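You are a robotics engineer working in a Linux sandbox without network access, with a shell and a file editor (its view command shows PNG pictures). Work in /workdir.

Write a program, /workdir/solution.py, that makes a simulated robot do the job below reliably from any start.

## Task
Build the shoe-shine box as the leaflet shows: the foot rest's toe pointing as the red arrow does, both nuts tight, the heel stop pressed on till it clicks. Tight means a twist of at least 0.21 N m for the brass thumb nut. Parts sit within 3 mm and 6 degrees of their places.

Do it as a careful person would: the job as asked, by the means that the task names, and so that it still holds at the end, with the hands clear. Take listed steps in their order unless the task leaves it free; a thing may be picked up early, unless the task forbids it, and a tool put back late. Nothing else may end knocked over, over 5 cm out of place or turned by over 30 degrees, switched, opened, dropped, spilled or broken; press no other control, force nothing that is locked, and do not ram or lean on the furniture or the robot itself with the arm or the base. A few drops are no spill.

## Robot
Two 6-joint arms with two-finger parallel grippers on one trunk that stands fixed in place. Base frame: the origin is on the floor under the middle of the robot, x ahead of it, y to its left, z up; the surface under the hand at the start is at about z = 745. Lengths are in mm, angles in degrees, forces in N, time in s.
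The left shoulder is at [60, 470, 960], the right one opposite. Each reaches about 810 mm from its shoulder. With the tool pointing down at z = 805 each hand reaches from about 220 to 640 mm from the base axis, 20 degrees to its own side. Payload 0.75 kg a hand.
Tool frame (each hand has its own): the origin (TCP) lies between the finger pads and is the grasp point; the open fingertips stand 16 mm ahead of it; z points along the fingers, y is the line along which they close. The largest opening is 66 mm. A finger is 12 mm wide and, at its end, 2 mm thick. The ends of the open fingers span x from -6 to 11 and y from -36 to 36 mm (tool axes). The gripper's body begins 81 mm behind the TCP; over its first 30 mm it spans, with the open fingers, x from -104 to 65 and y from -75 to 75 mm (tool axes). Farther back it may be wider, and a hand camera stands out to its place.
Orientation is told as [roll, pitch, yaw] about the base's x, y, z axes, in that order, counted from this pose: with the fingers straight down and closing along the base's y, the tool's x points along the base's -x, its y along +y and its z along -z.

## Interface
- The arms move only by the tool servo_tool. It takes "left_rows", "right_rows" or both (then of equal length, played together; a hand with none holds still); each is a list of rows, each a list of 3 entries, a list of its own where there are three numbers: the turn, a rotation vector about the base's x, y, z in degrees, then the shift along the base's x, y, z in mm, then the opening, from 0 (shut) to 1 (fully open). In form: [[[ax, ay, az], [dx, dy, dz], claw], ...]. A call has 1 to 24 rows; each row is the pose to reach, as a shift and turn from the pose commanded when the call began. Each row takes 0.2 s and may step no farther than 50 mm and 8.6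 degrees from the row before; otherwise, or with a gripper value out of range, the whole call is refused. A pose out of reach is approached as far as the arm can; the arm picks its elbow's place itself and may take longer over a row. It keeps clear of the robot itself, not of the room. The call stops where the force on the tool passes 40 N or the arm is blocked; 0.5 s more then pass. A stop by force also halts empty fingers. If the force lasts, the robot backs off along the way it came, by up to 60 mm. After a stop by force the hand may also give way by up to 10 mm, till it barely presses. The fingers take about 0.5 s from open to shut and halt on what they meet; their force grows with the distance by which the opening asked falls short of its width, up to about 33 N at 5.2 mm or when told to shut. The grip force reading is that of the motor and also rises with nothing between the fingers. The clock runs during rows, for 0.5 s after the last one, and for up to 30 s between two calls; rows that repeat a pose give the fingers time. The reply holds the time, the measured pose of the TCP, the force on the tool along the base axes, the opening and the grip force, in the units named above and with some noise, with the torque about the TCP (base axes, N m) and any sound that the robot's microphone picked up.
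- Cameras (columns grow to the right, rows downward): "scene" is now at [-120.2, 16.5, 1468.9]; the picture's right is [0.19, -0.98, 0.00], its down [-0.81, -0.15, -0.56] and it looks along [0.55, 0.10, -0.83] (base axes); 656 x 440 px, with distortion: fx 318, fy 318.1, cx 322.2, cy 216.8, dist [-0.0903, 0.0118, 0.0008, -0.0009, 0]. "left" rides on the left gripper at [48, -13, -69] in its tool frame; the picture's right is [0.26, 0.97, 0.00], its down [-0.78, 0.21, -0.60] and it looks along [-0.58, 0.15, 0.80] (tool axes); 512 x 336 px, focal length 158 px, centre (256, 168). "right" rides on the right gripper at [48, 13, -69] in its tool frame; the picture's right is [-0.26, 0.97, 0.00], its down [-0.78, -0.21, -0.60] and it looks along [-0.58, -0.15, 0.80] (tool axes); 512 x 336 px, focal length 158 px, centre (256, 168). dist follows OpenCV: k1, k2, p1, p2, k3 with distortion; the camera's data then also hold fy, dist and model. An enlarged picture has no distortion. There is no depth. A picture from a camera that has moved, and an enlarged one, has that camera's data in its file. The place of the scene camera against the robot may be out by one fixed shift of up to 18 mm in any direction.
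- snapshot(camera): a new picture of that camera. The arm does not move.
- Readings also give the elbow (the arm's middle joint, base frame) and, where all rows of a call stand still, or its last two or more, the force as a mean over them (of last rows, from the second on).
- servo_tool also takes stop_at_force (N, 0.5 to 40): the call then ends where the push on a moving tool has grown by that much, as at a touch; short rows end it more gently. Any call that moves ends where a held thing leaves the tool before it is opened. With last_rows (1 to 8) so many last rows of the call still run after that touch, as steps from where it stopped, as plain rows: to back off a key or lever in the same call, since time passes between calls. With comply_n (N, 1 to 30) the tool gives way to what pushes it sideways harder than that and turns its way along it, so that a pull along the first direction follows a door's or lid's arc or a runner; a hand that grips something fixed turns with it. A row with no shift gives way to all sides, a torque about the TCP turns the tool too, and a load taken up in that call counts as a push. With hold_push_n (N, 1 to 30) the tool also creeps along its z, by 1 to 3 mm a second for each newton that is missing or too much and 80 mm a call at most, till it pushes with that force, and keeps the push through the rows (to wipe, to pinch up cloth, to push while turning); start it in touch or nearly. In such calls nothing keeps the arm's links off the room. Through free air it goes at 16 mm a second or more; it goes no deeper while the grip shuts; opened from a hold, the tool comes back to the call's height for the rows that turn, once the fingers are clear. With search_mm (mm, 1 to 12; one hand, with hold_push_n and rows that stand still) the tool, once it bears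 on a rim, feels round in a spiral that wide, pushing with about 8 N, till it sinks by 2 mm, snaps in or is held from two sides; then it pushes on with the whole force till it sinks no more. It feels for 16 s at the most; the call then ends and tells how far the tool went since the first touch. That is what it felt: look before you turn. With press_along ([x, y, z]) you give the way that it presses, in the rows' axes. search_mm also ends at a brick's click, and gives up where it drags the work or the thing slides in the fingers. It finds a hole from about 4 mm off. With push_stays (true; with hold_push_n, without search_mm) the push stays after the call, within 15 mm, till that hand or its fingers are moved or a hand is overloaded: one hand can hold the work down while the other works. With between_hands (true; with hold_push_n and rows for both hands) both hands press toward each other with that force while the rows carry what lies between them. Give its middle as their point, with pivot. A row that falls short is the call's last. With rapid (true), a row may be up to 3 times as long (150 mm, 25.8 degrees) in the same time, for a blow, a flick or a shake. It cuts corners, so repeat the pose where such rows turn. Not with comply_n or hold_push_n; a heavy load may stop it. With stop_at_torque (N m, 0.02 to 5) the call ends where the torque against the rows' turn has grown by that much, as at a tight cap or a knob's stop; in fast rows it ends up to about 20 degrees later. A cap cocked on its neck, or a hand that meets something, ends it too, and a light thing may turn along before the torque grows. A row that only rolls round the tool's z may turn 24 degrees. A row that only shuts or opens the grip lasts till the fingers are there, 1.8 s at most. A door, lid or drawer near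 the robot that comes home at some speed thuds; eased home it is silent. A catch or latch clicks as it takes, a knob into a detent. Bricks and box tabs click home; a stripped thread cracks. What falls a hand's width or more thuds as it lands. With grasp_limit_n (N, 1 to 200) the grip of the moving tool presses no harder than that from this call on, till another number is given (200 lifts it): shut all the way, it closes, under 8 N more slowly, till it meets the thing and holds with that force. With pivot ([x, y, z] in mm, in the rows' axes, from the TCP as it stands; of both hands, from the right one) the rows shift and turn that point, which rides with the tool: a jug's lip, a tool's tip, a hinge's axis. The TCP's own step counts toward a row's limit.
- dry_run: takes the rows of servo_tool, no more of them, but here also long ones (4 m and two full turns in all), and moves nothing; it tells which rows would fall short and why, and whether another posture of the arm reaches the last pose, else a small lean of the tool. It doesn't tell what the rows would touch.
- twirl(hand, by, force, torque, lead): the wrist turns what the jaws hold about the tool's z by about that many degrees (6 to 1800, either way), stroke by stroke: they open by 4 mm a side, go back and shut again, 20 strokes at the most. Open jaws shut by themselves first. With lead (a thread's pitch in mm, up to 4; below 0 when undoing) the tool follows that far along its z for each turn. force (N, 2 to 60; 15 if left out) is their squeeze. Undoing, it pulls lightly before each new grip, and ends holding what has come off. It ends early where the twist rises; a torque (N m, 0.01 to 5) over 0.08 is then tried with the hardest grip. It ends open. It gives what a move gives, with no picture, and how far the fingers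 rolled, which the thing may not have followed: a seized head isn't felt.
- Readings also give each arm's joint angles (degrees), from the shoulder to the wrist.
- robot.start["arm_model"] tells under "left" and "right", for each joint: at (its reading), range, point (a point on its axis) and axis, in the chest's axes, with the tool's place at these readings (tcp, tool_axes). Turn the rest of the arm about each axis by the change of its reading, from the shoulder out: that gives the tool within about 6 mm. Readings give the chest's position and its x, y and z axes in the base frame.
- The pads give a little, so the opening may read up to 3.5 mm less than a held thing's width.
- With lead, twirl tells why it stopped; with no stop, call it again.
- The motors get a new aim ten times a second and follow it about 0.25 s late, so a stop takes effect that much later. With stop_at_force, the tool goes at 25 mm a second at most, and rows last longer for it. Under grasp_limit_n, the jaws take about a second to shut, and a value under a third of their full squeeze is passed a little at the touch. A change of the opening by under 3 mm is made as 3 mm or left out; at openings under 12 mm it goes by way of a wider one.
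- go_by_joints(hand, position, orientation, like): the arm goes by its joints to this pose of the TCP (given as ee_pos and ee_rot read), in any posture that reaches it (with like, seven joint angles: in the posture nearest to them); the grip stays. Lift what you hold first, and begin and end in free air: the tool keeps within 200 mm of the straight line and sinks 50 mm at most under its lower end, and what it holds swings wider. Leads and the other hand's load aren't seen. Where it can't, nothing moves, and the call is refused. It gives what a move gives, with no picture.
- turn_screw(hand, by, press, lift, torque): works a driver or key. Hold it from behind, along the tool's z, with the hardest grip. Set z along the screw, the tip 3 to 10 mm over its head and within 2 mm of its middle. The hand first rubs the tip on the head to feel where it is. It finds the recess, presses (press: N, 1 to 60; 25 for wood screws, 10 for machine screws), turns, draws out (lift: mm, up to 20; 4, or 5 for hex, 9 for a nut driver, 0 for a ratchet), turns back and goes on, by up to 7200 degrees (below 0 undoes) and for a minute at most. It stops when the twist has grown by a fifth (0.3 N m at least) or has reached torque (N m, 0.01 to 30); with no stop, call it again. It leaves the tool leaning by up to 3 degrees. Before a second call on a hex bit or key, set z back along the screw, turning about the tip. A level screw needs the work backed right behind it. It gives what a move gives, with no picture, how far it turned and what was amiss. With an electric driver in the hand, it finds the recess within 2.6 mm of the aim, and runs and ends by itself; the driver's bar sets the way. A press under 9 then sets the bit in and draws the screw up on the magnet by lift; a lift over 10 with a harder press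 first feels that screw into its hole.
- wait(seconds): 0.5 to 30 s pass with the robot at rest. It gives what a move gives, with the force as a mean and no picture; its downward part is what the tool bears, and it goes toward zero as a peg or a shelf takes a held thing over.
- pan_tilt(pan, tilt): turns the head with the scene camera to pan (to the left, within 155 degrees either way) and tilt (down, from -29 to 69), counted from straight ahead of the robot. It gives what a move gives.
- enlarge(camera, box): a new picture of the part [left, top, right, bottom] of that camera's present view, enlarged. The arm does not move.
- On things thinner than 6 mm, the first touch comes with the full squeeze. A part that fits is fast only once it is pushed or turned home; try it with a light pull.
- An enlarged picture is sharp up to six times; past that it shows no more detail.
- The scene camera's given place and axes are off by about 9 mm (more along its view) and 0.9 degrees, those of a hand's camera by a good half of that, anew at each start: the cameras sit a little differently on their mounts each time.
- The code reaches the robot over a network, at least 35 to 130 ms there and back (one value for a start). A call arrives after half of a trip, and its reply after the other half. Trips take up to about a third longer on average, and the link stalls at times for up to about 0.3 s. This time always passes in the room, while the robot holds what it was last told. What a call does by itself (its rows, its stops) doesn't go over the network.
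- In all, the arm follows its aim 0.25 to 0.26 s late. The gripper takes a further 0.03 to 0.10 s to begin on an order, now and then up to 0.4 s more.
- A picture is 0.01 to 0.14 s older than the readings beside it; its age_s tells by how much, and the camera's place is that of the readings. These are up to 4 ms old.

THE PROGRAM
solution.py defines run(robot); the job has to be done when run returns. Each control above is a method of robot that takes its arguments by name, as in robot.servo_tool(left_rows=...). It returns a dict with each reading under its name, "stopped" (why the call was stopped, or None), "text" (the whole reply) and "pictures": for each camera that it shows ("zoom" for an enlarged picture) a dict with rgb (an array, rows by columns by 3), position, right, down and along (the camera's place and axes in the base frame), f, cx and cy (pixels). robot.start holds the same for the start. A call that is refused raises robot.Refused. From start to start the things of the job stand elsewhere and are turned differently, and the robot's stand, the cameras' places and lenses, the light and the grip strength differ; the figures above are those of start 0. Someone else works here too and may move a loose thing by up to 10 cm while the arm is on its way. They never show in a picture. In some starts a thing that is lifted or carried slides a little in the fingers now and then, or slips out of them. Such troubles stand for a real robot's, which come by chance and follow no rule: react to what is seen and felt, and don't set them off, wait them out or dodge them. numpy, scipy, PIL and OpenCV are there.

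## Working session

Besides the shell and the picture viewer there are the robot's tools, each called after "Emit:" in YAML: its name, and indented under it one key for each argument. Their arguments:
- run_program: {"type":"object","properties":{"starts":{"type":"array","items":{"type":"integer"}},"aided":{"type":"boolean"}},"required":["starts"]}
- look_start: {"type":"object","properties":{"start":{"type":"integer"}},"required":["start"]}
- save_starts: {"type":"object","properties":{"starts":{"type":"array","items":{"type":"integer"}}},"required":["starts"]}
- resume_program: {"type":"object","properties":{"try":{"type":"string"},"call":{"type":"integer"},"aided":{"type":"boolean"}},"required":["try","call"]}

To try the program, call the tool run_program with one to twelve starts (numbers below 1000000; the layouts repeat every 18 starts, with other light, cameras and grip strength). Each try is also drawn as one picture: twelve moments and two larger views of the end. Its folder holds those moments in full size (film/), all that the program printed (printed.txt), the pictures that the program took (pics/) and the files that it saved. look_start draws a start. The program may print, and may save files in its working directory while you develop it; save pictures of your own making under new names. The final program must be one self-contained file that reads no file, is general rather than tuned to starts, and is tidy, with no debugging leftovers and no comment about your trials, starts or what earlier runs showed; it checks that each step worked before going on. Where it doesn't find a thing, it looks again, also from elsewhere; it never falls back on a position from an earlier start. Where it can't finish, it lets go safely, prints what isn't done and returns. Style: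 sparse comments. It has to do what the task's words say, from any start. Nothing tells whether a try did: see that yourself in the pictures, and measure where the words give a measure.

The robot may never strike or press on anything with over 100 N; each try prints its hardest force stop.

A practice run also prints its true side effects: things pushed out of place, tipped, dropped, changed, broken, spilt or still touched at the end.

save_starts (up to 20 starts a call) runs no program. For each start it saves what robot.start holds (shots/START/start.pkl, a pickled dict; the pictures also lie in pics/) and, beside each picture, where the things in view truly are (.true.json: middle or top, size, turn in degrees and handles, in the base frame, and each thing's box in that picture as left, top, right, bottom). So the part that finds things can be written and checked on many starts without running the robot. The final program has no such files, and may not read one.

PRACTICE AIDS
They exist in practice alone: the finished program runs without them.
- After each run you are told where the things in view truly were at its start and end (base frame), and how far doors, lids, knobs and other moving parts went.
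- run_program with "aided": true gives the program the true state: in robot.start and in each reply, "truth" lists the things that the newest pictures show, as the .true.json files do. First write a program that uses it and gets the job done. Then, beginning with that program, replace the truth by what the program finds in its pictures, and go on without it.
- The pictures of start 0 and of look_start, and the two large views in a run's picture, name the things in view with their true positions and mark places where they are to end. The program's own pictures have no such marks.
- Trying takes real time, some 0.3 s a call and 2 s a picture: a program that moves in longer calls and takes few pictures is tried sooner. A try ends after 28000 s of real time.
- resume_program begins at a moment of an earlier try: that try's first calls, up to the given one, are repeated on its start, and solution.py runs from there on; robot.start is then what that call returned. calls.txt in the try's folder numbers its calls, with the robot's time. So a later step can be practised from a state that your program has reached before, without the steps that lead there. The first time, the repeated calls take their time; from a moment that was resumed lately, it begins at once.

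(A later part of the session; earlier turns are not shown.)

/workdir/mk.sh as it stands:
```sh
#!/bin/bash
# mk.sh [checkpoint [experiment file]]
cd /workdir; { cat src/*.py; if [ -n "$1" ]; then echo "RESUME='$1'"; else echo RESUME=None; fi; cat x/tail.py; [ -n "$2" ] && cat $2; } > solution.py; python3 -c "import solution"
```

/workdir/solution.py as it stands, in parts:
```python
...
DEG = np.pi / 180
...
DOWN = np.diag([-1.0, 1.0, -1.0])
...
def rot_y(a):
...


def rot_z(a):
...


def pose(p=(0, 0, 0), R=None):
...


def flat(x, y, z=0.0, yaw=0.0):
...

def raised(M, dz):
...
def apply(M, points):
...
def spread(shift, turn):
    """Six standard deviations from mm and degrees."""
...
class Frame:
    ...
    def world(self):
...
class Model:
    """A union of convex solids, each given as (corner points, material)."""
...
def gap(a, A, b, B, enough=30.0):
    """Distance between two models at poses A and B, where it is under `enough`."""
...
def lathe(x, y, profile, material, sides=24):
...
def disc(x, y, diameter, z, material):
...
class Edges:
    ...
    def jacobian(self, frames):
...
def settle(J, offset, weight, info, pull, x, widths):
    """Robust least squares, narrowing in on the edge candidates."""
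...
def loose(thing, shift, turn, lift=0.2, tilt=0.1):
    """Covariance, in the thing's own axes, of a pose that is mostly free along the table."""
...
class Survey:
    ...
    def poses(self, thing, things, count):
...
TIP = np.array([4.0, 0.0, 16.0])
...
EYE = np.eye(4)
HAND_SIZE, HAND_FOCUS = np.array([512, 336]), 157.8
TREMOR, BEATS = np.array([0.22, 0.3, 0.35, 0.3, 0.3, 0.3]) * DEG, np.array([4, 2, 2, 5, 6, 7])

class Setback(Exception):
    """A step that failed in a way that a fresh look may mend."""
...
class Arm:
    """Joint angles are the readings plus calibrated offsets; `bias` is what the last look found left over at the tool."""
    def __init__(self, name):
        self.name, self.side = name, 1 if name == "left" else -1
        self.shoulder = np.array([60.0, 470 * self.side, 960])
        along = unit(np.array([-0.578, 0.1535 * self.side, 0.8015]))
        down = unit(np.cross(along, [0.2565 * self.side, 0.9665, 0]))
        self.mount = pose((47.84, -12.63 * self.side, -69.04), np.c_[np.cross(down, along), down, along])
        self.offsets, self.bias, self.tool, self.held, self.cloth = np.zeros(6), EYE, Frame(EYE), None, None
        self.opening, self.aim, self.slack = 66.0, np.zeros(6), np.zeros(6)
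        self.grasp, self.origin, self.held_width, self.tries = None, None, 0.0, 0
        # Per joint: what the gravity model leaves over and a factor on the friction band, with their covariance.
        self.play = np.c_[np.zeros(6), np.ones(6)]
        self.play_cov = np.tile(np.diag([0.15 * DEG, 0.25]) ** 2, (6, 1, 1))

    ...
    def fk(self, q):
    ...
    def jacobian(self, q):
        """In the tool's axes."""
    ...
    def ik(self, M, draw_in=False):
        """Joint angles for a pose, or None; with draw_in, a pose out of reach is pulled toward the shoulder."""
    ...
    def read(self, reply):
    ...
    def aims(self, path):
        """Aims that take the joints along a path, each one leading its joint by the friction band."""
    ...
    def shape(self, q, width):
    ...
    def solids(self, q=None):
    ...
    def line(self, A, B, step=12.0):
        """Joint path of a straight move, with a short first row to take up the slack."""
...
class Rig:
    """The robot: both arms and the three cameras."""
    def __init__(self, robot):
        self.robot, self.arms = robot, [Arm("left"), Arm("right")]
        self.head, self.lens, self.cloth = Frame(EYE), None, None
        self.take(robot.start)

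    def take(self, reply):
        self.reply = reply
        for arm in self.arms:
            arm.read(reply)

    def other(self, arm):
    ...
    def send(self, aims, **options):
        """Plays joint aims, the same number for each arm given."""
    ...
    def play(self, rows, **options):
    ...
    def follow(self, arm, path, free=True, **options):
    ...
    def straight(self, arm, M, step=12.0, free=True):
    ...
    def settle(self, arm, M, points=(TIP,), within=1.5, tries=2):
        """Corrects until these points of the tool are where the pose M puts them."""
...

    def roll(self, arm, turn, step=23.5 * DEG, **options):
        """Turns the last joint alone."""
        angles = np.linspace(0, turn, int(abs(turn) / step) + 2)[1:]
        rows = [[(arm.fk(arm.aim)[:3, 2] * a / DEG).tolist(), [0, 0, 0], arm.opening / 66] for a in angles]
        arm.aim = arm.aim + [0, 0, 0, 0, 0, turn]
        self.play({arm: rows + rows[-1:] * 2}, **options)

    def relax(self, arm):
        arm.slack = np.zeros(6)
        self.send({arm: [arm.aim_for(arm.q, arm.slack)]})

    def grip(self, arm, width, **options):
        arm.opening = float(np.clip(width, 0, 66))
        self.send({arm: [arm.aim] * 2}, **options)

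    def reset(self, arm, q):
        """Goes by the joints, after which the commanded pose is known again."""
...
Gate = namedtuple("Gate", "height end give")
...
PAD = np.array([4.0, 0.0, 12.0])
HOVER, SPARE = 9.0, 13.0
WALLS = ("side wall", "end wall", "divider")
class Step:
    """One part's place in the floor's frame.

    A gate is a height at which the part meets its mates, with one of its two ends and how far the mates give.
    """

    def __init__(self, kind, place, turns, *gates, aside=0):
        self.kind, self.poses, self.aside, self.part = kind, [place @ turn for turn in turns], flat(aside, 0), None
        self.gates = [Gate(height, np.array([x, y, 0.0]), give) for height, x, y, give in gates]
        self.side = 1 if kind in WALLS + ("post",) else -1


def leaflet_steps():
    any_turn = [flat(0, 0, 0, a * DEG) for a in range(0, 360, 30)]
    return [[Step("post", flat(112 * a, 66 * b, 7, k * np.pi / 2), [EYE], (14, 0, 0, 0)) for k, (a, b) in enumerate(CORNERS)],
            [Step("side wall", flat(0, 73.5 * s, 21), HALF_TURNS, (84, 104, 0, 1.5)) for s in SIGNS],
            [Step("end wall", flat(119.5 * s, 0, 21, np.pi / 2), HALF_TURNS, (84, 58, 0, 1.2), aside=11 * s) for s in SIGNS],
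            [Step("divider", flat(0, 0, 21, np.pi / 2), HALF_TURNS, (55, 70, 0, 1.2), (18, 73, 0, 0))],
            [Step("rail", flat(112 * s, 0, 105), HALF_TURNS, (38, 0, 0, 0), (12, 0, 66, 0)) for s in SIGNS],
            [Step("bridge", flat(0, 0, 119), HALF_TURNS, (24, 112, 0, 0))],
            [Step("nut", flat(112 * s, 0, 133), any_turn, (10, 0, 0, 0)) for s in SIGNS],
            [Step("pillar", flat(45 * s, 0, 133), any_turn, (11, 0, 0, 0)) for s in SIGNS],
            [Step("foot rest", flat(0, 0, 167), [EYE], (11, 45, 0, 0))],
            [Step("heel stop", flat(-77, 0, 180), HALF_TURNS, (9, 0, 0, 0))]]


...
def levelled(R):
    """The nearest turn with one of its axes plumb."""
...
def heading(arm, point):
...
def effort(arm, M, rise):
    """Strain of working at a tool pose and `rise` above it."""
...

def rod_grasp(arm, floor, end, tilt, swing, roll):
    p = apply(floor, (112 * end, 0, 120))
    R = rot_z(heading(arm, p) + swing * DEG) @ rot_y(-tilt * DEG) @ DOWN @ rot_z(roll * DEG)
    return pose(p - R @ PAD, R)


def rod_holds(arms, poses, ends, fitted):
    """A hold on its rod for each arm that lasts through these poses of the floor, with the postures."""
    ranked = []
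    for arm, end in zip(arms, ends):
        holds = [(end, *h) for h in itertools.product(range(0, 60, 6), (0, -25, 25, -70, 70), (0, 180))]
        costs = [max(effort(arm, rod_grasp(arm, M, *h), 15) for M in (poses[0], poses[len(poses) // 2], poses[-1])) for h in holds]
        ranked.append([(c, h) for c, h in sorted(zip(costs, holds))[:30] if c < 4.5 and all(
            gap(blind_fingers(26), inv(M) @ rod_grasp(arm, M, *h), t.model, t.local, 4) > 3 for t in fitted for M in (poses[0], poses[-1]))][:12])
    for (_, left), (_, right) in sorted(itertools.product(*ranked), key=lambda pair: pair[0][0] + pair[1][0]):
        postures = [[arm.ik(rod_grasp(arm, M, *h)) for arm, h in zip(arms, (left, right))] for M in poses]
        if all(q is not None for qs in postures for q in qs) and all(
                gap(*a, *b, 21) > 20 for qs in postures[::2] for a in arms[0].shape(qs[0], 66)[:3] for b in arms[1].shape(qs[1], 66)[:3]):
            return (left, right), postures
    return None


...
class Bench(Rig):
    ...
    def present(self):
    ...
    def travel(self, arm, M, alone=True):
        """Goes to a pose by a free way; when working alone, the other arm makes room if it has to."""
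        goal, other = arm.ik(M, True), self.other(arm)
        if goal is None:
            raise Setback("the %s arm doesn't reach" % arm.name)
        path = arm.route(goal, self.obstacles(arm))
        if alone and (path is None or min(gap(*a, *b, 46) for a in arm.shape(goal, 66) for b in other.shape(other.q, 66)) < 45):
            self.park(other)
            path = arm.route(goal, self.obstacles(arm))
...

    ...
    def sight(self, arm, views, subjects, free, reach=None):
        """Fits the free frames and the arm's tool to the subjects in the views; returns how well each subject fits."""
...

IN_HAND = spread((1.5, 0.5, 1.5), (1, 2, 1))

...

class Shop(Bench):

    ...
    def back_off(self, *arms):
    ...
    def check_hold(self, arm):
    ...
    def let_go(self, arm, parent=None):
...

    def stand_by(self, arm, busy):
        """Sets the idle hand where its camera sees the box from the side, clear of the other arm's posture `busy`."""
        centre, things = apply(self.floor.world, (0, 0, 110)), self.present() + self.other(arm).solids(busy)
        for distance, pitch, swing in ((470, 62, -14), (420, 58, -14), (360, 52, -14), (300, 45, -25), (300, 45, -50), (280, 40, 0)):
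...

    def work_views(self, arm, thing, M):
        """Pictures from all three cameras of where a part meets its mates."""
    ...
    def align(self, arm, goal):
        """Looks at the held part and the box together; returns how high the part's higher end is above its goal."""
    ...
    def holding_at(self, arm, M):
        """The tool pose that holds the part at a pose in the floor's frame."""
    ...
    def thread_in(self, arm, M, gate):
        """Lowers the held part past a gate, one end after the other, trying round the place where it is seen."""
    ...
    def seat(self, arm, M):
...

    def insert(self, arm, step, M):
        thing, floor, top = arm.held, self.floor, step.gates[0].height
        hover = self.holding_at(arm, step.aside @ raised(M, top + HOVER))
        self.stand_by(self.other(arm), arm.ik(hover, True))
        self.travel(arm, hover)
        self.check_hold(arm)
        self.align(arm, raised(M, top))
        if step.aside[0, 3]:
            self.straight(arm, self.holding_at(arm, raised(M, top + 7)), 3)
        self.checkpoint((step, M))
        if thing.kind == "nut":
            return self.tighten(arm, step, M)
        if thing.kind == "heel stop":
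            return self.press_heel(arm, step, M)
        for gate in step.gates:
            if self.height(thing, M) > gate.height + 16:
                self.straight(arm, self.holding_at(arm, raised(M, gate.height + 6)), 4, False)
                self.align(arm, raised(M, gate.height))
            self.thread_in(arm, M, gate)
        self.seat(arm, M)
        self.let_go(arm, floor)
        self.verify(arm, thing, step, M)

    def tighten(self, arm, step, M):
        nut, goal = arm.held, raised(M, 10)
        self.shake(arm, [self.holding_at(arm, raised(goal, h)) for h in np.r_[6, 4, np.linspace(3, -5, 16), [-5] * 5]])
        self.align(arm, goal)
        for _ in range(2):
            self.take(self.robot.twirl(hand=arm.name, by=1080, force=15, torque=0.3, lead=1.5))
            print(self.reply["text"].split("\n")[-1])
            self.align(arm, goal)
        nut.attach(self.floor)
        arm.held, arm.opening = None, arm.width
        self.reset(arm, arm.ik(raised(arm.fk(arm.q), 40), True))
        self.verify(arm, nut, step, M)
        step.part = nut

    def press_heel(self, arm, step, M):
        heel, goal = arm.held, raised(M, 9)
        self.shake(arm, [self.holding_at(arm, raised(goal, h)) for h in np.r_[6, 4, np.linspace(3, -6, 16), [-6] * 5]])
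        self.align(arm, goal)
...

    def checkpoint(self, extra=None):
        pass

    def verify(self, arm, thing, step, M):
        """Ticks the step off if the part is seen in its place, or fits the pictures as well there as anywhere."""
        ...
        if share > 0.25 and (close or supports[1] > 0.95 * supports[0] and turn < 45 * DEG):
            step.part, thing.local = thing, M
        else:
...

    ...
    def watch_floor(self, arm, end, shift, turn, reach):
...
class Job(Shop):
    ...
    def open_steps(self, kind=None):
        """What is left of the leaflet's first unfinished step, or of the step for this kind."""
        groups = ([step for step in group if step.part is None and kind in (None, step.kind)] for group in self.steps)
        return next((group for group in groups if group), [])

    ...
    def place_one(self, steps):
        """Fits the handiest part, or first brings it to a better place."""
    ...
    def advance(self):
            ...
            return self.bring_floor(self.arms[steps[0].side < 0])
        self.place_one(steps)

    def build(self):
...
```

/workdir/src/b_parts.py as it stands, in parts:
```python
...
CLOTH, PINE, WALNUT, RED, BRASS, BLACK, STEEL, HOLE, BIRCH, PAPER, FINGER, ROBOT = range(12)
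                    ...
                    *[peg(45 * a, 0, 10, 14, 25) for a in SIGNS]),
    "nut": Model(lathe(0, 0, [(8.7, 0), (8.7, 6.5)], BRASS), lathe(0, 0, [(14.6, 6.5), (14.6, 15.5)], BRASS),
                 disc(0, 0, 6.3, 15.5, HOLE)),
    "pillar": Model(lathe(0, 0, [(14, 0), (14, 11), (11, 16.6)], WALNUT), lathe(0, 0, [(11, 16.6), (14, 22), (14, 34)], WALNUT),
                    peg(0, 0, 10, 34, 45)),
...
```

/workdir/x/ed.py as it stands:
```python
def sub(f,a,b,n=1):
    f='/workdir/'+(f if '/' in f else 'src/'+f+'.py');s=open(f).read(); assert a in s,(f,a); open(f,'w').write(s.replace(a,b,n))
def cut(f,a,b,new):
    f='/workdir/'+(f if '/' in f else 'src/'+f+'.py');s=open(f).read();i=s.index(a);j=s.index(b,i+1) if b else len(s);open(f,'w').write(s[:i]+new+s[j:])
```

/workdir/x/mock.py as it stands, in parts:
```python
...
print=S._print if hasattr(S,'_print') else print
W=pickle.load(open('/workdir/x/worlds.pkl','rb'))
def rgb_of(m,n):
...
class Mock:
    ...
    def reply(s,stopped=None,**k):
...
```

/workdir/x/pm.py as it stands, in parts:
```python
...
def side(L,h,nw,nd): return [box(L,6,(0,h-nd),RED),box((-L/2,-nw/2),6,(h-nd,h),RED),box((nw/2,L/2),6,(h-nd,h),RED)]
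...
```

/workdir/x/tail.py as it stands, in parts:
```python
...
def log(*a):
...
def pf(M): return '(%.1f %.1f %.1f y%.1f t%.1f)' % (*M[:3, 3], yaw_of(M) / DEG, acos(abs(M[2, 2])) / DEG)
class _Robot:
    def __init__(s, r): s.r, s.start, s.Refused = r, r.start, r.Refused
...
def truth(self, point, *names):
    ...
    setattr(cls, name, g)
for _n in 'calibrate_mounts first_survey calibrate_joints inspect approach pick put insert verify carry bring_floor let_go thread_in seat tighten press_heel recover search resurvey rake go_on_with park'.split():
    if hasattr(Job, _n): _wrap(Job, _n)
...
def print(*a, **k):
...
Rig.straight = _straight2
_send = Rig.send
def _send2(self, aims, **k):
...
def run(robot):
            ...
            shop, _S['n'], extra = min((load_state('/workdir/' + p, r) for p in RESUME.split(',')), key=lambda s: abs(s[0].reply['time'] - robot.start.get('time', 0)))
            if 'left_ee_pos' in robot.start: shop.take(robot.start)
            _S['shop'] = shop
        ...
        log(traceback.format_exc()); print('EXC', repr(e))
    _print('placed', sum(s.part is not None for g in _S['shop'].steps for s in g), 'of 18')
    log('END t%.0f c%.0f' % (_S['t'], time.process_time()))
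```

View /workdir/v/a.png

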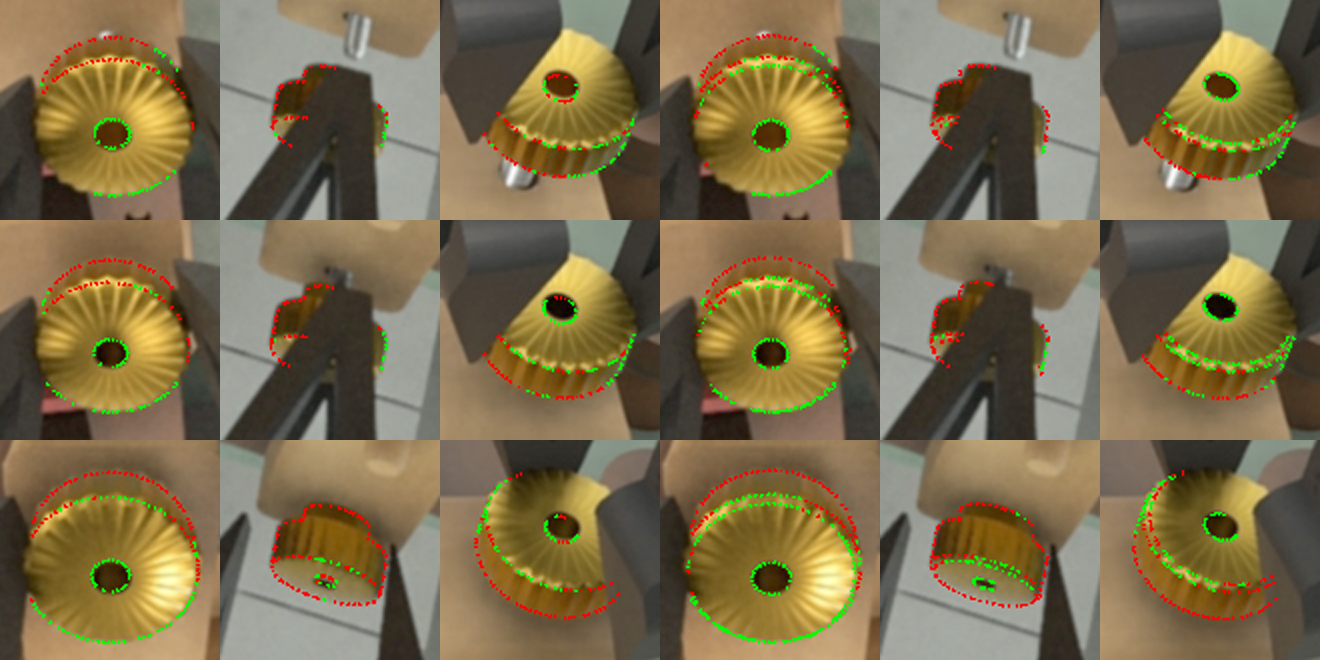

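```bash
cd /workdir; export OMP_NUM_THREADS=1 OPENBLAS_NUM_THREADS=1; cat > /tmp/p.py <<'E'
import sys; sys.path.insert(0,'/workdir/x')
from ed import *
cut('b_parts','    "nut": Model(','    "pillar"','''    "nut": Model(lathe(0, 0, [(9.5, 0), (9.5, 6)], BRASS), lathe(0, 0, [(14.7, 6), (14.7, 15), (13.7, 16)], BRASS),
                 disc(0, 0, 6.4, 16, HOLE)),
''') if '"nut": Model(' in open('/workdir/src/b_parts.py').read() else 1/0
sub('e_arm','''TREMOR, BEATS''','''GIVE = np.array([0.22, 0.22, 0.3, 1, 1, 1]) * DEG / 1000
TREMOR, BEATS''')
sub('e_arm','''        self.head, self.lens, self.cloth = Frame(EYE), None, None
''','''        self.head, self.lens, self.cloth, self.clicked = Frame(EYE), None, None, False
''')
sub('e_arm','''        self.reply = reply
''','''        self.reply = reply
        self.clicked |= any(line.startswith("heard") and "click" in line for line in reply["text"].splitlines())
''')
sub('e_arm','''np.zeros(6)
            raise Setback("the %s arm was stopped''','''np.zeros(6)
            if "stop_at_torque" not in options:
                raise Setback("the %s arm was stopped''')
cut('e_arm','    def roll(','    def relax(','''    def roll(self, arm, turn, step=23.5 * DEG, **options):
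        """Turns the last joint alone."""
        angles = np.linspace(0, turn, int(abs(turn) / step) + 2)[1:]
        rows = [[(arm.fk(arm.aim)[:3, 2] * a / DEG).tolist(), [0, 0, 0], arm.opening / 66] for a in angles]
        arm.aim, before = arm.aim + [0, 0, 0, 0, 0, turn], arm.q[5]
        self.play({arm: (rows + rows[-1:])[:24]}, **options)
        turned = flat(0, 0, 0, arm.q[5] - before)
        arm.bias = inv(turned) @ arm.bias @ turned
        arm.read(self.reply)

    def lean(self, arm, q, forces):
        """Presses straight down with these forces in turn, from a posture of touch."""
        give = -GIVE * (arm.fk(q)[2, :3] @ arm.jacobian(q)[:3])
        self.send({arm: arm.aims([q + force * give for force in forces])})

''')
cut('f_plan','    def __init__(self, kind, place','def leaflet_steps','''    def __init__(self, kind, place, turns, *gates, aside=0, proud=0):
        self.kind, self.poses, self.aside, self.proud = kind, [place @ turn for turn in turns], flat(aside, 0), proud
        self.gates = [Gate(height, np.array([x, y, 0.0]), give) for height, x, y, give in gates]
        self.side = 1 if kind in WALLS + ("post",) else -1
        self.part, self.done = None, False


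''')
sub('f_plan','''how far the mates give.
''','''how far the mates give.
    A part that has to be fastened stands `proud` of its place until then.
''')
sub('f_plan','any_turn, (10, 0, 0, 0))','any_turn, (10, 0, 0, 0), proud=5.7)')
sub('f_plan','HALF_TURNS, (9, 0, 0, 0))]]','HALF_TURNS, (9, 0, 0, 0), proud=3)]]')
cut('f_plan','def rod_grasp(','def rod_holds','''def slanted(arm, point, tilt, swing, roll):
    """A tool that leans back toward its shoulder, or `swing` degrees aside of it."""
    return rot_z(heading(arm, point) + swing * DEG) @ rot_y(-tilt * DEG) @ DOWN @ rot_z(roll * DEG)


def apart(arms, postures):
    return min(gap(*a, *b, 60) for a in arms[0].shape(postures[0], 66)[:3] for b in arms[1].shape(postures[1], 66)[:3])


def touch(arm, point, *slant):
    """The tool pose with the lowest corner of its fingertips on a point."""
    R = slanted(arm, point, *slant)
    return pose(point - R @ (TIP - [np.clip(50 * R[2, 0], -5, 5), 0, 0]), R)


def press_slants(arms, points):
    """Slants for the hand that holds down and the one that presses, as upright as they can be side by side."""
    slants = list(itertools.product(range(0, 50, 5), (0, -25, 25), (0, 180)))
    ranked = [sorted((effort(arm, touch(arm, p, *s), 35) + weight * (s[0] / 30) ** 2, s) for s in slants)
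              for arm, p, weight in zip(arms, points, (0, 2))]
    for (a, hold), (b, press) in sorted(itertools.product(*ranked), key=lambda pair: pair[0][0] + pair[1][0]):
        if a + b < np.inf and all(apart(arms, [arms[0].ik(touch(arms[0], points[0], *hold)),
                                               arms[1].ik(raised(touch(arms[1], points[1], *press), h))]) > 24 for h in (0, 35)):
            return hold, press
    raise Setback("the hands can't both reach the foot rest")


def rod_grasp(arm, floor, end, *slant):
    p = apply(floor, (112 * end, 0, 120))
    R = slanted(arm, p, *slant)
    return pose(p - R @ PAD, R)


''')
sub('f_plan','''        if all(q is not None for qs in postures for q in qs) and all(
                gap(*a, *b, 21) > 20 for qs in postures[::2] for a in arms[0].shape(qs[0], 66)[:3] for b in arms[1].shape(qs[1], 66)[:3]):''','''        if all(q is not None for qs in postures for q in qs) and all(apart(arms, qs) > 20 for qs in postures[::2]):''')
sub('g_sight','''min(gap(*a, *b, 46) for a in arm.shape(goal, 66) for b in other.shape(other.q, 66)) < 45)''','''apart((arm, other), (goal, other.q)) < 45)''')
sub('h_work','''IN_HAND = ''','''STROKE, TIGHT = 140 * DEG, 0.28
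IN_HAND = ''')
sub('h_work','def stand_by(self, arm, busy):','def stand_by(self, arm, *busy):')
sub('h_work',"other arm's posture `busy`","other arm's `busy` postures")
sub('h_work','self.present() + self.other(arm).solids(busy)','self.present() + [s for q in busy for s in self.other(arm).solids(q)]')
cut('h_work','    def insert(','    def checkpoint','''    def insert(self, arm, step, M):
        thing, floor, top = arm.held, self.floor, step.gates[0].height
        hover = self.holding_at(arm, step.aside @ raised(M, top + HOVER))
        q = arm.ik(hover, True)
        if q is None:
            raise Setback("the %s arm doesn't reach" % arm.name)
        if thing.kind == "nut":
            M = M @ flat(0, 0, 0, STROKE + q[5])
            hover = self.holding_at(arm, raised(M, top + HOVER))
        self.stand_by(self.other(arm), *(all_rolls(q) if thing.kind == "nut" else [q]))
        self.travel(arm, hover)
        self.check_hold(arm)
        self.align(arm, raised(M, top))
        if step.aside[0, 3]:
            self.straight(arm, self.holding_at(arm, raised(M, top + 7)), 3)
        self.checkpoint((step, M))
        self.clicked = False
        for gate in step.gates:
            if self.height(thing, M) > gate.height + 16:
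                self.straight(arm, self.holding_at(arm, raised(M, gate.height + 6)), 4, False)
                self.align(arm, raised(M, gate.height))
            self.thread_in(arm, M, gate)
        if thing.kind == "nut":
            turns = [M @ flat(0, 0, 3.5, -a) for a in np.linspace(0, 2 * STROKE, 39)]
            self.follow(arm, [arm.ik(self.holding_at(arm, turn) @ inv(arm.bias), True) for turn in turns], False)
        elif not step.proud:
            self.seat(arm, M)
        self.let_go(arm, floor)
        self.verify(arm, thing, step, raised(M, step.proud))

    def centre_on(self, arm, step, above=0.0):
        """Looks at a nut on its rod and sets the open fingers round it; returns how high it stands."""
        nut, floor, M = step.part, self.floor, step.poses[0]
        nut.local = raised(M, nut.local[2, 3] - M[2, 3])
        views = self.work_views(arm, nut, floor.world @ M)
        shares = self.sight(arm, views, [floor], {nut: spread((0.2, 0.2, 2), 0.3), floor: loose(floor, 2, 0.7, 0.05, 0.02)}, 16)
        if max(share for thing, share in shares.items() if thing.kind == "bridge") < 0.35:
            raise Setback("the box is not where it was")
        if shares[nut] < 0.2:
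            step.part, nut.parent, nut.local = None, None, nut.world
            self.lost.append(nut)
            raise Setback("the nut is not on its rod")
        self.settle(arm, pose(apply(floor.world @ M, (0, 0, 20.5 + above)), levelled(arm.tool.world[:3, :3])), within=1.2)
        return nut.local[2, 3] - M[2, 3]

    def twist_home(self, arm, goal):
        """Turns on in small steps; tells whether the twist reading got up to the goal."""
        twists = [0, 0]
        while len(twists) < 16 and arm.width > 27 and np.mean(twists[-3:]) < goal:
            self.roll(arm, 5 * DEG, stop_at_torque=0.6)
            twists.append(arm.twist)
        return np.mean(twists[-3:]) >= goal

    def tighten(self, step):
        """Runs a started nut down, stroke by stroke, and twists it tight."""
        arm, point = self.arms[1], apply(self.floor.world @ step.poses[0], (0, 0, 47))
        q = arm.ik(pose(point, slanted(arm, point, 0, 0, -STROKE / DEG)), True)
        if q is None:
            raise Setback("the right arm doesn't reach the nut")
        self.stand_by(self.other(arm), *all_rolls(q))
        arm.opening = 39
        self.travel(arm, arm.fk(q))
        start = height = self.centre_on(arm, step, 26)
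        self.centre_on(arm, step)
        friction, met, goal = [0.05], False, TIGHT
        for stroke in range(1, 19):
            self.grip(arm, 0)
            if arm.width < 26:
                met = True
            elif met and height < 1.8:
                step.done, goal = self.twist_home(arm, goal + np.mean(friction)), max(goal - 0.02, 0.23)
            else:
                self.roll(arm, 2 * STROKE, 12 * DEG, stop_at_torque=0.12)
                met = bool(self.reply["stopped"]) or arm.twist > 0.12 + np.mean(friction) or height < 0.6
            self.relax(arm)
            self.grip(arm, 39)
            if step.done or stroke > 4 and height > start - 0.7 > 5:
                break
            self.roll(arm, -STROKE - arm.q[5])
            friction.append(-arm.twist)
            if met or stroke % 2 == 0:
                height = self.centre_on(arm, step)
        self.back_off(arm)
        if not step.done:
            step.part = step.part if height < 5.5 else None
            raise Setback("a nut doesn't get tight")
        step.part.local = step.poses[0]

    def reach_to_touch(self, arm, point, slant, opening, alone):
        """Brings the fingertips down on a point of the box; returns the posture."""
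        arm.opening = opening
        self.travel(arm, raised(touch(arm, apply(self.floor.world, point), *slant), 35), alone)
        self.watch_floor(arm, point[0] / 70, 2, 0.7, 16)
        G = touch(arm, apply(self.floor.world, point), *slant)
        self.straight(arm, raised(G, 9))
        self.settle(arm, raised(G, 9))
        self.straight(arm, G, 3, False)
        return arm.q

    def press_heel(self, step):
        """One hand holds the foot rest down while the other presses the heel stop until it clicks."""
        heel, points = step.part, np.array([(45, 0, 180), (-77, 0, 199)])
        places = apply(self.floor.world, points)
        holder, presser = arms = self.arms[::1 if places[0, 1] > places[1, 1] else -1]
        hold, press = press_slants(arms, places)
        self.lean(holder, self.reach_to_touch(holder, points[0], hold, 18, True), np.linspace(1, 8, 5))
        try:
            q, force = self.reach_to_touch(presser, points[1], press, 0, False), 0
            while not self.clicked and force < 45 and presser.force[2] < 32:
                self.lean(presser, q, force + np.arange(1, 4))
                force += 3
            self.lean(presser, q, np.linspace(force, 0, 6))
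            self.back_off(presser)
        finally:
            self.relax(holder)
            self.back_off(holder)
        if not self.clicked:
            step.part = None
            self.stand_by(self.arms[0], self.arms[1].q)
            self.verify(self.arms[1], heel, step, raised(heel.local, step.poses[0][2, 3] + step.proud - heel.local[2, 3]))
            raise Setback("the heel stop doesn't click")
        heel.local, step.done = raised(heel.local, -step.proud), True

''')
sub('h_work','step.part, thing.local = thing, M','step.part, step.done, thing.local = thing, not step.proud, M')
sub('h_work','''class Shop(Bench):''','''def all_rolls(q):
    return [np.r_[q[:5], k * np.pi / 3] for k in range(6)]


class Shop(Bench):''')
sub('i_job','if step.part is None and kind in','if not step.done and kind in')
sub('i_job','''        self.place_one(steps)
''','''        for step in steps:
            if step.part:
                return self.tighten(step) if step.kind == "nut" else self.press_heel(step)
        self.place_one(steps)
''')
sub('x/tail.py',"            if 'left_ee_pos' in robot.start","""            shop.__dict__.setdefault('clicked', False)
            for g, g2 in zip(shop.steps, leaflet_steps()):
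                for s, s2 in zip(g, g2): s.proud = s2.proud; s.__dict__.setdefault('done', s.part is not None)
            if 'left_ee_pos' in robot.start""")
sub('x/tail.py',"sum(s.part is not None for g","sum(s.done for g")
sub('x/tail.py',"rake go_on_with park","rake go_on_with park centre_on twist_home reach_to_touch")
sub('x/tail.py',"_send = Rig.send","""def _after(name):
    f = getattr(Rig, name)
    def g(self, arm, *a, **k):
        f(self, arm, *a, **k); log('  ' + name, arm.name[0], '%.0f' % (a[0] / DEG if name == 'roll' else a[1][-1]), 'twist %.2f' % arm.twist, 'F', arm.force, self.other(arm).force, 'w', arm.width, pf(inv(self.floor.world) @ arm.tool.world @ pose(TIP, DOWN)))
    setattr(Rig, name, g)
_after('roll'); _after('lean')
_send = Rig.send""")
E
python3 /tmp/p.py; grep -n '"nut": Model' src/*.py; grep -h -B3 -A3 "^heard" runs/*/replies.txt | cut -c1-100 | head -12; cat > x/e3.py <<'E'
def experiment(self, extra):
    step, M = extra; arm = self.arms[1]
    self.insert(arm, step, M); truth(self, apply(self.floor.world, (0, 0, 170)), 'foot', 'floor')
    self.build(); truth(self, apply(self.floor.world, (0, 0, 170)), 'foot', 'floor')
E
./mk.sh runs/020_start0/ck/749.pkl,runs/020_start4/ck/763.pkl x/e3.py; cat > t45.py <<'E'
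from solution import *
arms=[Arm('left'),Arm('right')]
for x,y,yaw in ((302,-110,90),(302,-110,-90),(325,-130,-97),(325,-90,83)):
    F=flat(x,y,745,yaw*DEG);pts=apply(F,[(45,0,180),(-77,0,199)]);a=arms[::1 if pts[0,1]>pts[1,1] else -1]
    t=time.time();s=press_slants(a,pts);print(a[1].name,s,time.time()-t,[arm.ik(touch(arm,p,*k))/DEG for arm,p,k in zip(a,pts,s)])
    q=a[1].ik(touch(a[1],pts[1],*s[1]));g=-GIVE*(a[1].fk(q)[2,:3]@a[1].jacobian(q)[:3]);print(a[1].fk(q+20*g)[:3,3]-a[1].fk(q)[:3,3])
E
python3 t45.py
```

```text
src/b_parts.py:38:    "nut": Model(lathe(0, 0, [(9.5, 0), (9.5, 6)], BRASS), lathe(0, 0, [(14.7, 6), (14.7, 15), (13.7, 16)], BRASS),
chest position: [0.1, 0.1, 960.0]
chest axes: [[1.0, 0.0, 0.0], [0.0, 1.0, 0.0], [0.0, 0.0, 1.0]]
head pan, tilt: [-0.1, 48.1]
heard: thud
fingers rolled: 180.0
strokes: 2
stopped: the grip shut on nothing
right ((30, -25, 180), (0, 25, 180)) 0.36951661109924316 [array([ -60.39,   30.2 ,   74.67,  -19.14,   50.23, -140.67]), array([ 49.2 ,   4.72, 103.61,   0.  ,  71.67, 154.74])]
[ -6.06  -7.02 -18.55]
left ((25, 25, 180), (10, -25, 180)) 0.4617743492126465 [array([ 45.57,  -1.32, 119.21,  19.43,  42.18, 135.93]), array([ -62.63,   36.29,   55.61,   -4.55,   79.18, -152.81])]
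[ -3.91   9.8  -35.01]
left ((25, 25, 180), (15, -25, 180)) 0.20190882682800293 [array([ 41.71,  -2.03, 120.05,  19.52,  42.08, 135.75]), array([ -59.89,   41.06,   47.88,   -7.01,   77.77, -151.86])]
[ -4.35  10.58 -39.23]
right ((30, -25, 180), (5, 25, 180)) 0.5017955303192139 [array([ -56.98,   29.17,   76.42,  -19.37,   49.58, -140.29]), array([ 48.73,   6.81, 101.03,   2.38,  67.69, 153.01])]
[ -6.83  -8.47 -21.13]
```

```bash
cd /workdir; export OMP_NUM_THREADS=1 OPENBLAS_NUM_THREADS=1; ./mk.sh runs/020_start0/ck/573.pkl x/e3.py; cat x/mock.py
```

```text
"""mock.py layout [slip:N:height] [move:N] : kinematic stand-in, only to smoke-test the program's logic"""
import sys,os,pickle,time,shutil;sys.path.insert(0,'/workdir')
import solution as S
from solution import *
print=S._print if hasattr(S,'_print') else print
W=pickle.load(open('/workdir/x/worlds.pkl','rb'))
def rgb_of(m,n):
    h0,h1,b=TONE_MEAN[m]+[-.25,-.1,0];b+=.45*(abs(n[2])-.7)+.16*n[0]+.09*n[1];g=b-(h0+h1)/3;return np.clip(np.exp([g+h0,g,g+h1])-6,0,255)
def render(C,f,cx,cy,w,h,solids):
    im=np.zeros((h*2,w*2,3),'u1');im[:]=(60,55,50);Z=np.zeros((h*2,w*2),'f4');f,cx,cy=2*f,2*cx-.5,2*cy-.5;Ci=inv(C)
    for model,M in solids:
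        P=Ci@M;c=apply(P,model.centre)
        if c[2]+model.radius<5 or model.radius<400 and c[2]>model.radius and (abs(f*c[0]/c[2]+cx-w)-w>2*f*model.radius/(c[2]-model.radius)): continue
        if not hasattr(model,'polys'):
            model.polys=[]
            for pl,k in zip(model.planes,model.owner):
                p=model.solids[k];p=p[abs(p@pl[:3]+pl[3])<.03]
                if len(p)>2: d=p-p.mean(0);u=unit(d[0]);model.polys.append((p[np.argsort(np.arctan2(d@np.cross(pl[:3],u),d@u))],pl[:3],model.material[k]))
        for p,n,m in model.polys:
            p=apply(P,p);nc=P[:3,:3]@n;d=nc@p[0]
            if d>=0 or p[:,2].max()<8: continue
            if p[:,2].min()<8:
                o=[]
                for a,b in zip(p,np.roll(p,-1,0)):
                    if a[2]>=8:o.append(a)
                    if (a[2]-8)*(b[2]-8)<0:o.append(a+(b-a)*(8-a[2])/(b[2]-a[2]))
                p=np.array(o)
            uv=f*p[:,:2]/p[:,2:]+[cx,cy];lo=np.maximum(np.floor(uv.min(0)),0).astype(int);hi=np.minimum(np.ceil(uv.max(0))+1,[2*w,2*h]).astype(int)
            if (hi<=lo).any(): continue
            k=np.zeros((hi-lo)[::-1],'u1');cv2.fillPoly(k,[np.clip((uv-lo)*16,-2**27,2**27).round().astype('i4')],1,8,4)
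            z=((nc[0]*(np.arange(lo[0],hi[0])-cx)/f/d).astype('f4')[None]+((nc[1]*(np.arange(lo[1],hi[1])-cy)/f+nc[2])/d).astype('f4')[:,None])
            R=np.s_[lo[1]:hi[1],lo[0]:hi[0]];k=(k>0)&(z>Z[R]);Z[R][k]=z[k];im[R][k]=rgb_of(RED if m==STEEL and len(p)==3 else m,M[:3,:3]@n)
    return cv2.resize(im,(w,h),interpolation=cv2.INTER_AREA)
class Mock:
    class Refused(Exception): pass
    def __init__(s,k,opts):
        s.T=[Frame(M,kind=kk) for kk,M in W[k][0]];s.rack,s.floor=[[t for t in s.T if t.kind==kk][0] for kk in('rack','floor')];s.T+=[Frame(flat(x,0,6,np.pi/2),s.rack,kind=kk) for x,kk in RACK_SLOTS]
        s.table=Model(slab(W[k][1],700,745,CLOTH),step=50);s.arms={n:Arm(n) for n in('left','right')};s.t=0;s.opts=opts;s.picks=0;s.steps=[x for g in leaflet_steps() for x in g];s.n=0
        for a in s.arms.values(): a.reading=a.ik(pose((350,170*a.side,1030),DOWN));a.cmd=a.fk(a.reading);a.width=66;a.tool.local=a.cmd;a.rod=None
        s.head=pose((-120,0,1469),rot_y(48*DEG)@np.array([[0,0,1],[-1,0,0],[0,-1,0.]]));s.start=s.reply()
    def reply(s,stopped=None,**k):
        r=dict(time=s.t,stopped=stopped,text=k.pop('text',''),pictures=k)
        for n,a in s.arms.items():
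            M=a.fk(a.reading);r.update({n+'_joint angles':np.insert(a.reading/DEG*([-1,1,1,-1,1,-1] if a.side>0 else 1),2,0),n+'_ee_pos':M[:3,3],n+'_ee_rot':Rotation.from_matrix(M[:3,:3]@DOWN).as_euler('xyz',degrees=True),n+'_grip_width':a.width,n+'_wrist_force':[0,0,0],n+'_wrist_torque':[0,0,0]})
        return r
    def seat(s,t):
        for st in s.steps:
            if st.kind==t.kind:
                for M in st.poses:
                    d=untwist(inv(s.floor.world@M)@t.world)
                    if norm(d[:2])<5 and norm(d[3:5])<.2 and (abs(wrap(d[5],np.pi/2 if t.kind=='post' else 7))<.15 or t.kind in ROUND): return M@flat(0,0,0,round(d[5]/np.pi*2)*np.pi/2),d[2]
    def drop(s,a):
        t=a.held;a.held=None;st=s.seat(t);t.attach(None)
        if st: t.parent,t.local=s.floor,st[0];return
        if t.kind in WALLS:
            L=inv(s.rack.world)@t.world
            if abs(L[1,3])<30 and L[2,3]<60: t.parent,t.local=s.rack,flat(round(L[0,3]/47)*47,L[1,3],6,np.pi/2);return
            t.local=t.local@pose(R=rot_x(np.pi/2))
        if t.kind=='post' and t.world[2,3]>790: t.local=t.local@pose(R=rot_x(np.pi/2))
        c=apply(t.world,t.model.centre);t.local=rest_on(t.kind,levelled(t.world[:3,:3]),*c[:2],ground_at(*c[:2],s.T))
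    def fingers(s,a,w):
        if w>a.width+.1:
            if a.held: s.drop(a)
            a.rod=None;a.width=w
        elif not a.held and a.rod is None and w<a.width-.1:
            M=a.tool.world;best=(w,None)
            for t in s.T:
                P=inv(t.world)@M
                for pad in([4,0,12],[1,0,8],[7,0,14]):
                    d=[t.model.cast(apply(P,np.array(pad)+[0,e*(a.width/2+1.5),0]),-e*P[None,:3,1])[0][0] for e in SIGNS]
                    if max(d)<a.width+3 and a.width+3-sum(d)-1>best[0]: best=(a.width+3-sum(d)-1,t)
            a.width,t=best
            if t is s.floor: a.rod=inv(t.world)@M
            elif t: t.attach(a.tool);a.held=t;s.picks+=1;a.z0=t.world[2,3];a.rest=t.world
    def go(s,a,M):
        q=a.ik(M,True)
        if q is None: print('mock: out of reach');return
        q=q+a.sag(q);b=a.band(q);a.reading=np.clip(a.reading,q-b,q+b);a.tool.local=a.fk(a.reading);t=a.held
        if t:
            st=s.seat(t);low=st[1] if st else apply(t.world,t.model.corners)[:,2].min()-745
            if low<0: a.reading=a.ik(raised(a.tool.local,-low),True);a.tool.local=a.fk(a.reading)
    def servo_tool(s,left_rows=None,right_rows=None,**k):
        rows={n:r for n,r in(('left',left_rows),('right',right_rows)) if r};A={n:s.arms[n].cmd for n in rows};n_=len(next(iter(rows.values())));assert 0<n_<25 and all(len(r)==n_ for r in rows.values());s.t+=.5
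        for i in range(n_):
            s.t+=.2
            for n,r in rows.items():
                a=s.arms[n];v,d,c=r[i];M=pose(A[n][:3,3]+d,rotmat(np.array(v)*DEG)@A[n][:3,:3]);assert norm(M[:3,3]-a.cmd[:3,3])<50 and norm(rotvec(M[:3,:3]@a.cmd[:3,:3].T))<8.6*DEG and 0<=c<=1
                a.cmd=M;s.go(a,M);s.fingers(a,66*c)
                for o in list(s.opts):
                    if o[0]=='slip' and a.held and s.picks==int(o[1]) and a.held.world[2,3]-a.z0>float(o[2]):
                        s.opts.remove(o);print('mock: slip',a.held.kind);s.drop(a);a.width=0
                        for x in rows: s.arms[x].cmd=s.arms[x].tool.world
                        return s.reply('stopped in row %d (%s hand): the held thing left the tool; the commanded pose is now the measured one'%(i,n))
                    if o[0]=='move' and not a.held and s.picks==int(o[1]) and a.width>15:
                        for t in s.T:
                            if t.parent is None and t.kind not in('rack','leaflet') and o in s.opts and (t.kind=='floor')==(len(o)>4) and norm(t.world[:3,3]-M[:3,3])<(250 if len(o)>4 else 150): s.opts.remove(o);t.local=flat(float(o[2]),float(o[3]))@t.local;print('mock: moved',t.kind)
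            L,R=s.arms.values()
            if L.rod is not None and R.rod is not None:
                p=[apply(a.tool.world,PAD) for a in(L,R)];q=[apply(a.rod,PAD) for a in(L,R)];yaw=np.arctan2(*(p[0]-p[1])[1::-1])-np.arctan2(*(q[0]-q[1])[1::-1]);c=(p[0]+p[1])/2-rot_z(yaw)@(q[0]+q[1])/2;s.floor.local=flat(*c[:2],745,yaw)
        return s.reply()
    def go_by_joints(s,hand,position,orientation,like):
        a=s.arms[hand];a.cmd=pose(position,Rotation.from_euler('xyz',orientation,degrees=True).as_matrix()@DOWN);s.go(a,a.cmd);return s.reply()
    def twirl(s,hand,by,force=15,torque=None,lead=0):
        a=s.arms[hand];s.fingers(a,0);s.go(a,raised(a.cmd,-12));s.fingers(a,a.width+8);a.cmd=a.tool.world;return s.reply(text=os.environ.get('TWIRL','twirl'))
    def wait(s,seconds): return s.reply()
    def pan_tilt(s,pan,tilt): return s.reply()
    def snapshot(s,camera): C=s.head;return s.reply(scene=dict(rgb=np.zeros((440,656,3),'u1'),position=C[:3,3],right=C[:3,0],down=C[:3,1],along=C[:3,2],f=318,cx=328,cy=220,dist=[0]*5))
    def enlarge(s,camera,box):
        C,f,w,h=(s.head,318,656,440) if camera=='scene' else (s.arms[camera].tool.world@s.arms[camera].mount,157.8,512,336)
        assert 0<=box[0]<box[2]<=w and 0<=box[1]<box[3]<=h
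        z=min(w/(box[2]-box[0]),h/(box[3]-box[1]));cx,cy=(w/2-box[0])*z,(h/2-box[1])*z
        solids=[(s.table,EYE),(BASE_PLATE.model,EYE)]+[(t.model,t.world) for t in s.T]+[x for n,a in s.arms.items() for x in a.shape(a.reading,a.width)[:1 if n==camera else 4]]
        return s.reply(zoom=dict(rgb=render(C,f*z,cx,cy,w,h,solids),f=f*z,cx=cx,cy=cy))
k=int(sys.argv[1]);d='/tmp/mock%d'%k;shutil.rmtree(d,True);os.makedirs(d);os.chdir(d);S.DUMP=False;m=Mock(k,[o.split(':') for o in sys.argv[2:]]);t0=time.time();S.run(m)
print('mock',k,'in box:',sum(t.parent is m.floor for t in m.T),'%.0fs'%(time.time()-t0))
```

Emit:
resume_program:
  try: "runs/020_start0"
  call: 573
  aided: true

```text
start 0: the program ran to its end; ended at 1700 s after 378 calls; force stops 1, the hardest at 40 N; side effects: sb post0 is still touched; picture: runs/025_start0/film.png
truly, at the start (base frame, mm): shine box floor middle [450.0, 6.0, 817.0], turned 5.0 degrees; grooved corner post middle [634.0, 198.0, 800.0], turned -123.0 degrees; grooved corner post middle [731.0, 453.0, 800.0], turned -158.0 degrees; grooved corner post middle [424.0, 205.0, 800.0], turned -22.0 degrees; grooved corner post middle [529.0, 477.0, 806.0], turned 8.0 degrees; notched side wall middle [451.0, 390.0, 778.0], turned -90.0 degrees; tall end wall middle [545.0, 390.0, 792.0], turned -90.0 degrees; notched side wall middle [498.0, 390.0, 778.0], turned -90.0 degrees; tall end wall middle [592.0, 390.0, 792.0], turned -90.0 degrees; eared divider middle [404.0, 390.0, 778.0], turned -90.0 degrees; cross rail middle [637.0, -339.0, 752.0], turned 96.0 degrees; turned pillar middle [390.0, -298.0, 767.0], turned -83.0 degrees; cross rail middle [513.0, -398.0, 752.0], turned -87.0 degrees;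 turned pillar middle [475.0, -336.0, 767.0], turned 180.0 degrees; long bridge bar middle [463.0, -159.0, 757.0], turned -3.0 degrees; sole-shaped foot rest middle [708.0, -248.0, 756.0], turned -175.0 degrees
truly, at the end (base frame, mm): shine box floor middle [287.0, -85.0, 817.0], turned 73.0 degrees; grooved corner post middle [191.0, -172.0, 807.0], turned 163.0 degrees; grooved corner post middle [256.0, 42.0, 807.0], turned 73.0 degrees; grooved corner post middle [317.0, -211.0, 807.0], turned -108.0 degrees; grooved corner post middle [382.0, 3.0, 807.0], turned -17.0 degrees; notched side wall middle [216.0, -63.0, 793.0], turned -107.0 degrees; tall end wall middle [321.0, 29.0, 807.0], turned -17.0 degrees; notched side wall middle [357.0, -106.0, 793.0], turned -107.0 degrees; tall end wall middle [252.0, -198.0, 807.0], turned 163.0 degrees; eared divider middle [285.0, -85.0, 794.0], turned -17.0 degrees; cross rail middle [320.0, 23.0, 858.0], turned 73.0 degrees; turned pillar middle [322.0, -12.0, 893.0], turned -35.0 degrees; cross rail middle [254.0, -191.0, 858.0], turned -107.0 degrees; turned pillar middle [274.0, -127.0, 901.0], turned -139.0 degrees; long bridge bar middle [287.0, -84.0, 877.0], turned 73.0 degrees; sole-shaped foot rest middle [708.0, -248.0, 756.0], turned -175.0 degrees
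Setback: the box is not where it was
Setback: the right arm was stopped: stopped in row 1 (right hand): the force on the tool passed its limit at 40 N (the readings are from after the stop); the commanded pose is now the measured one
Setback: the pillar is not where it was
Setback: the pillar is not where it was
Setback: the pillar is not where it was
Setback: the pillar is not where it was
Setback: the pillar is not where it was
```

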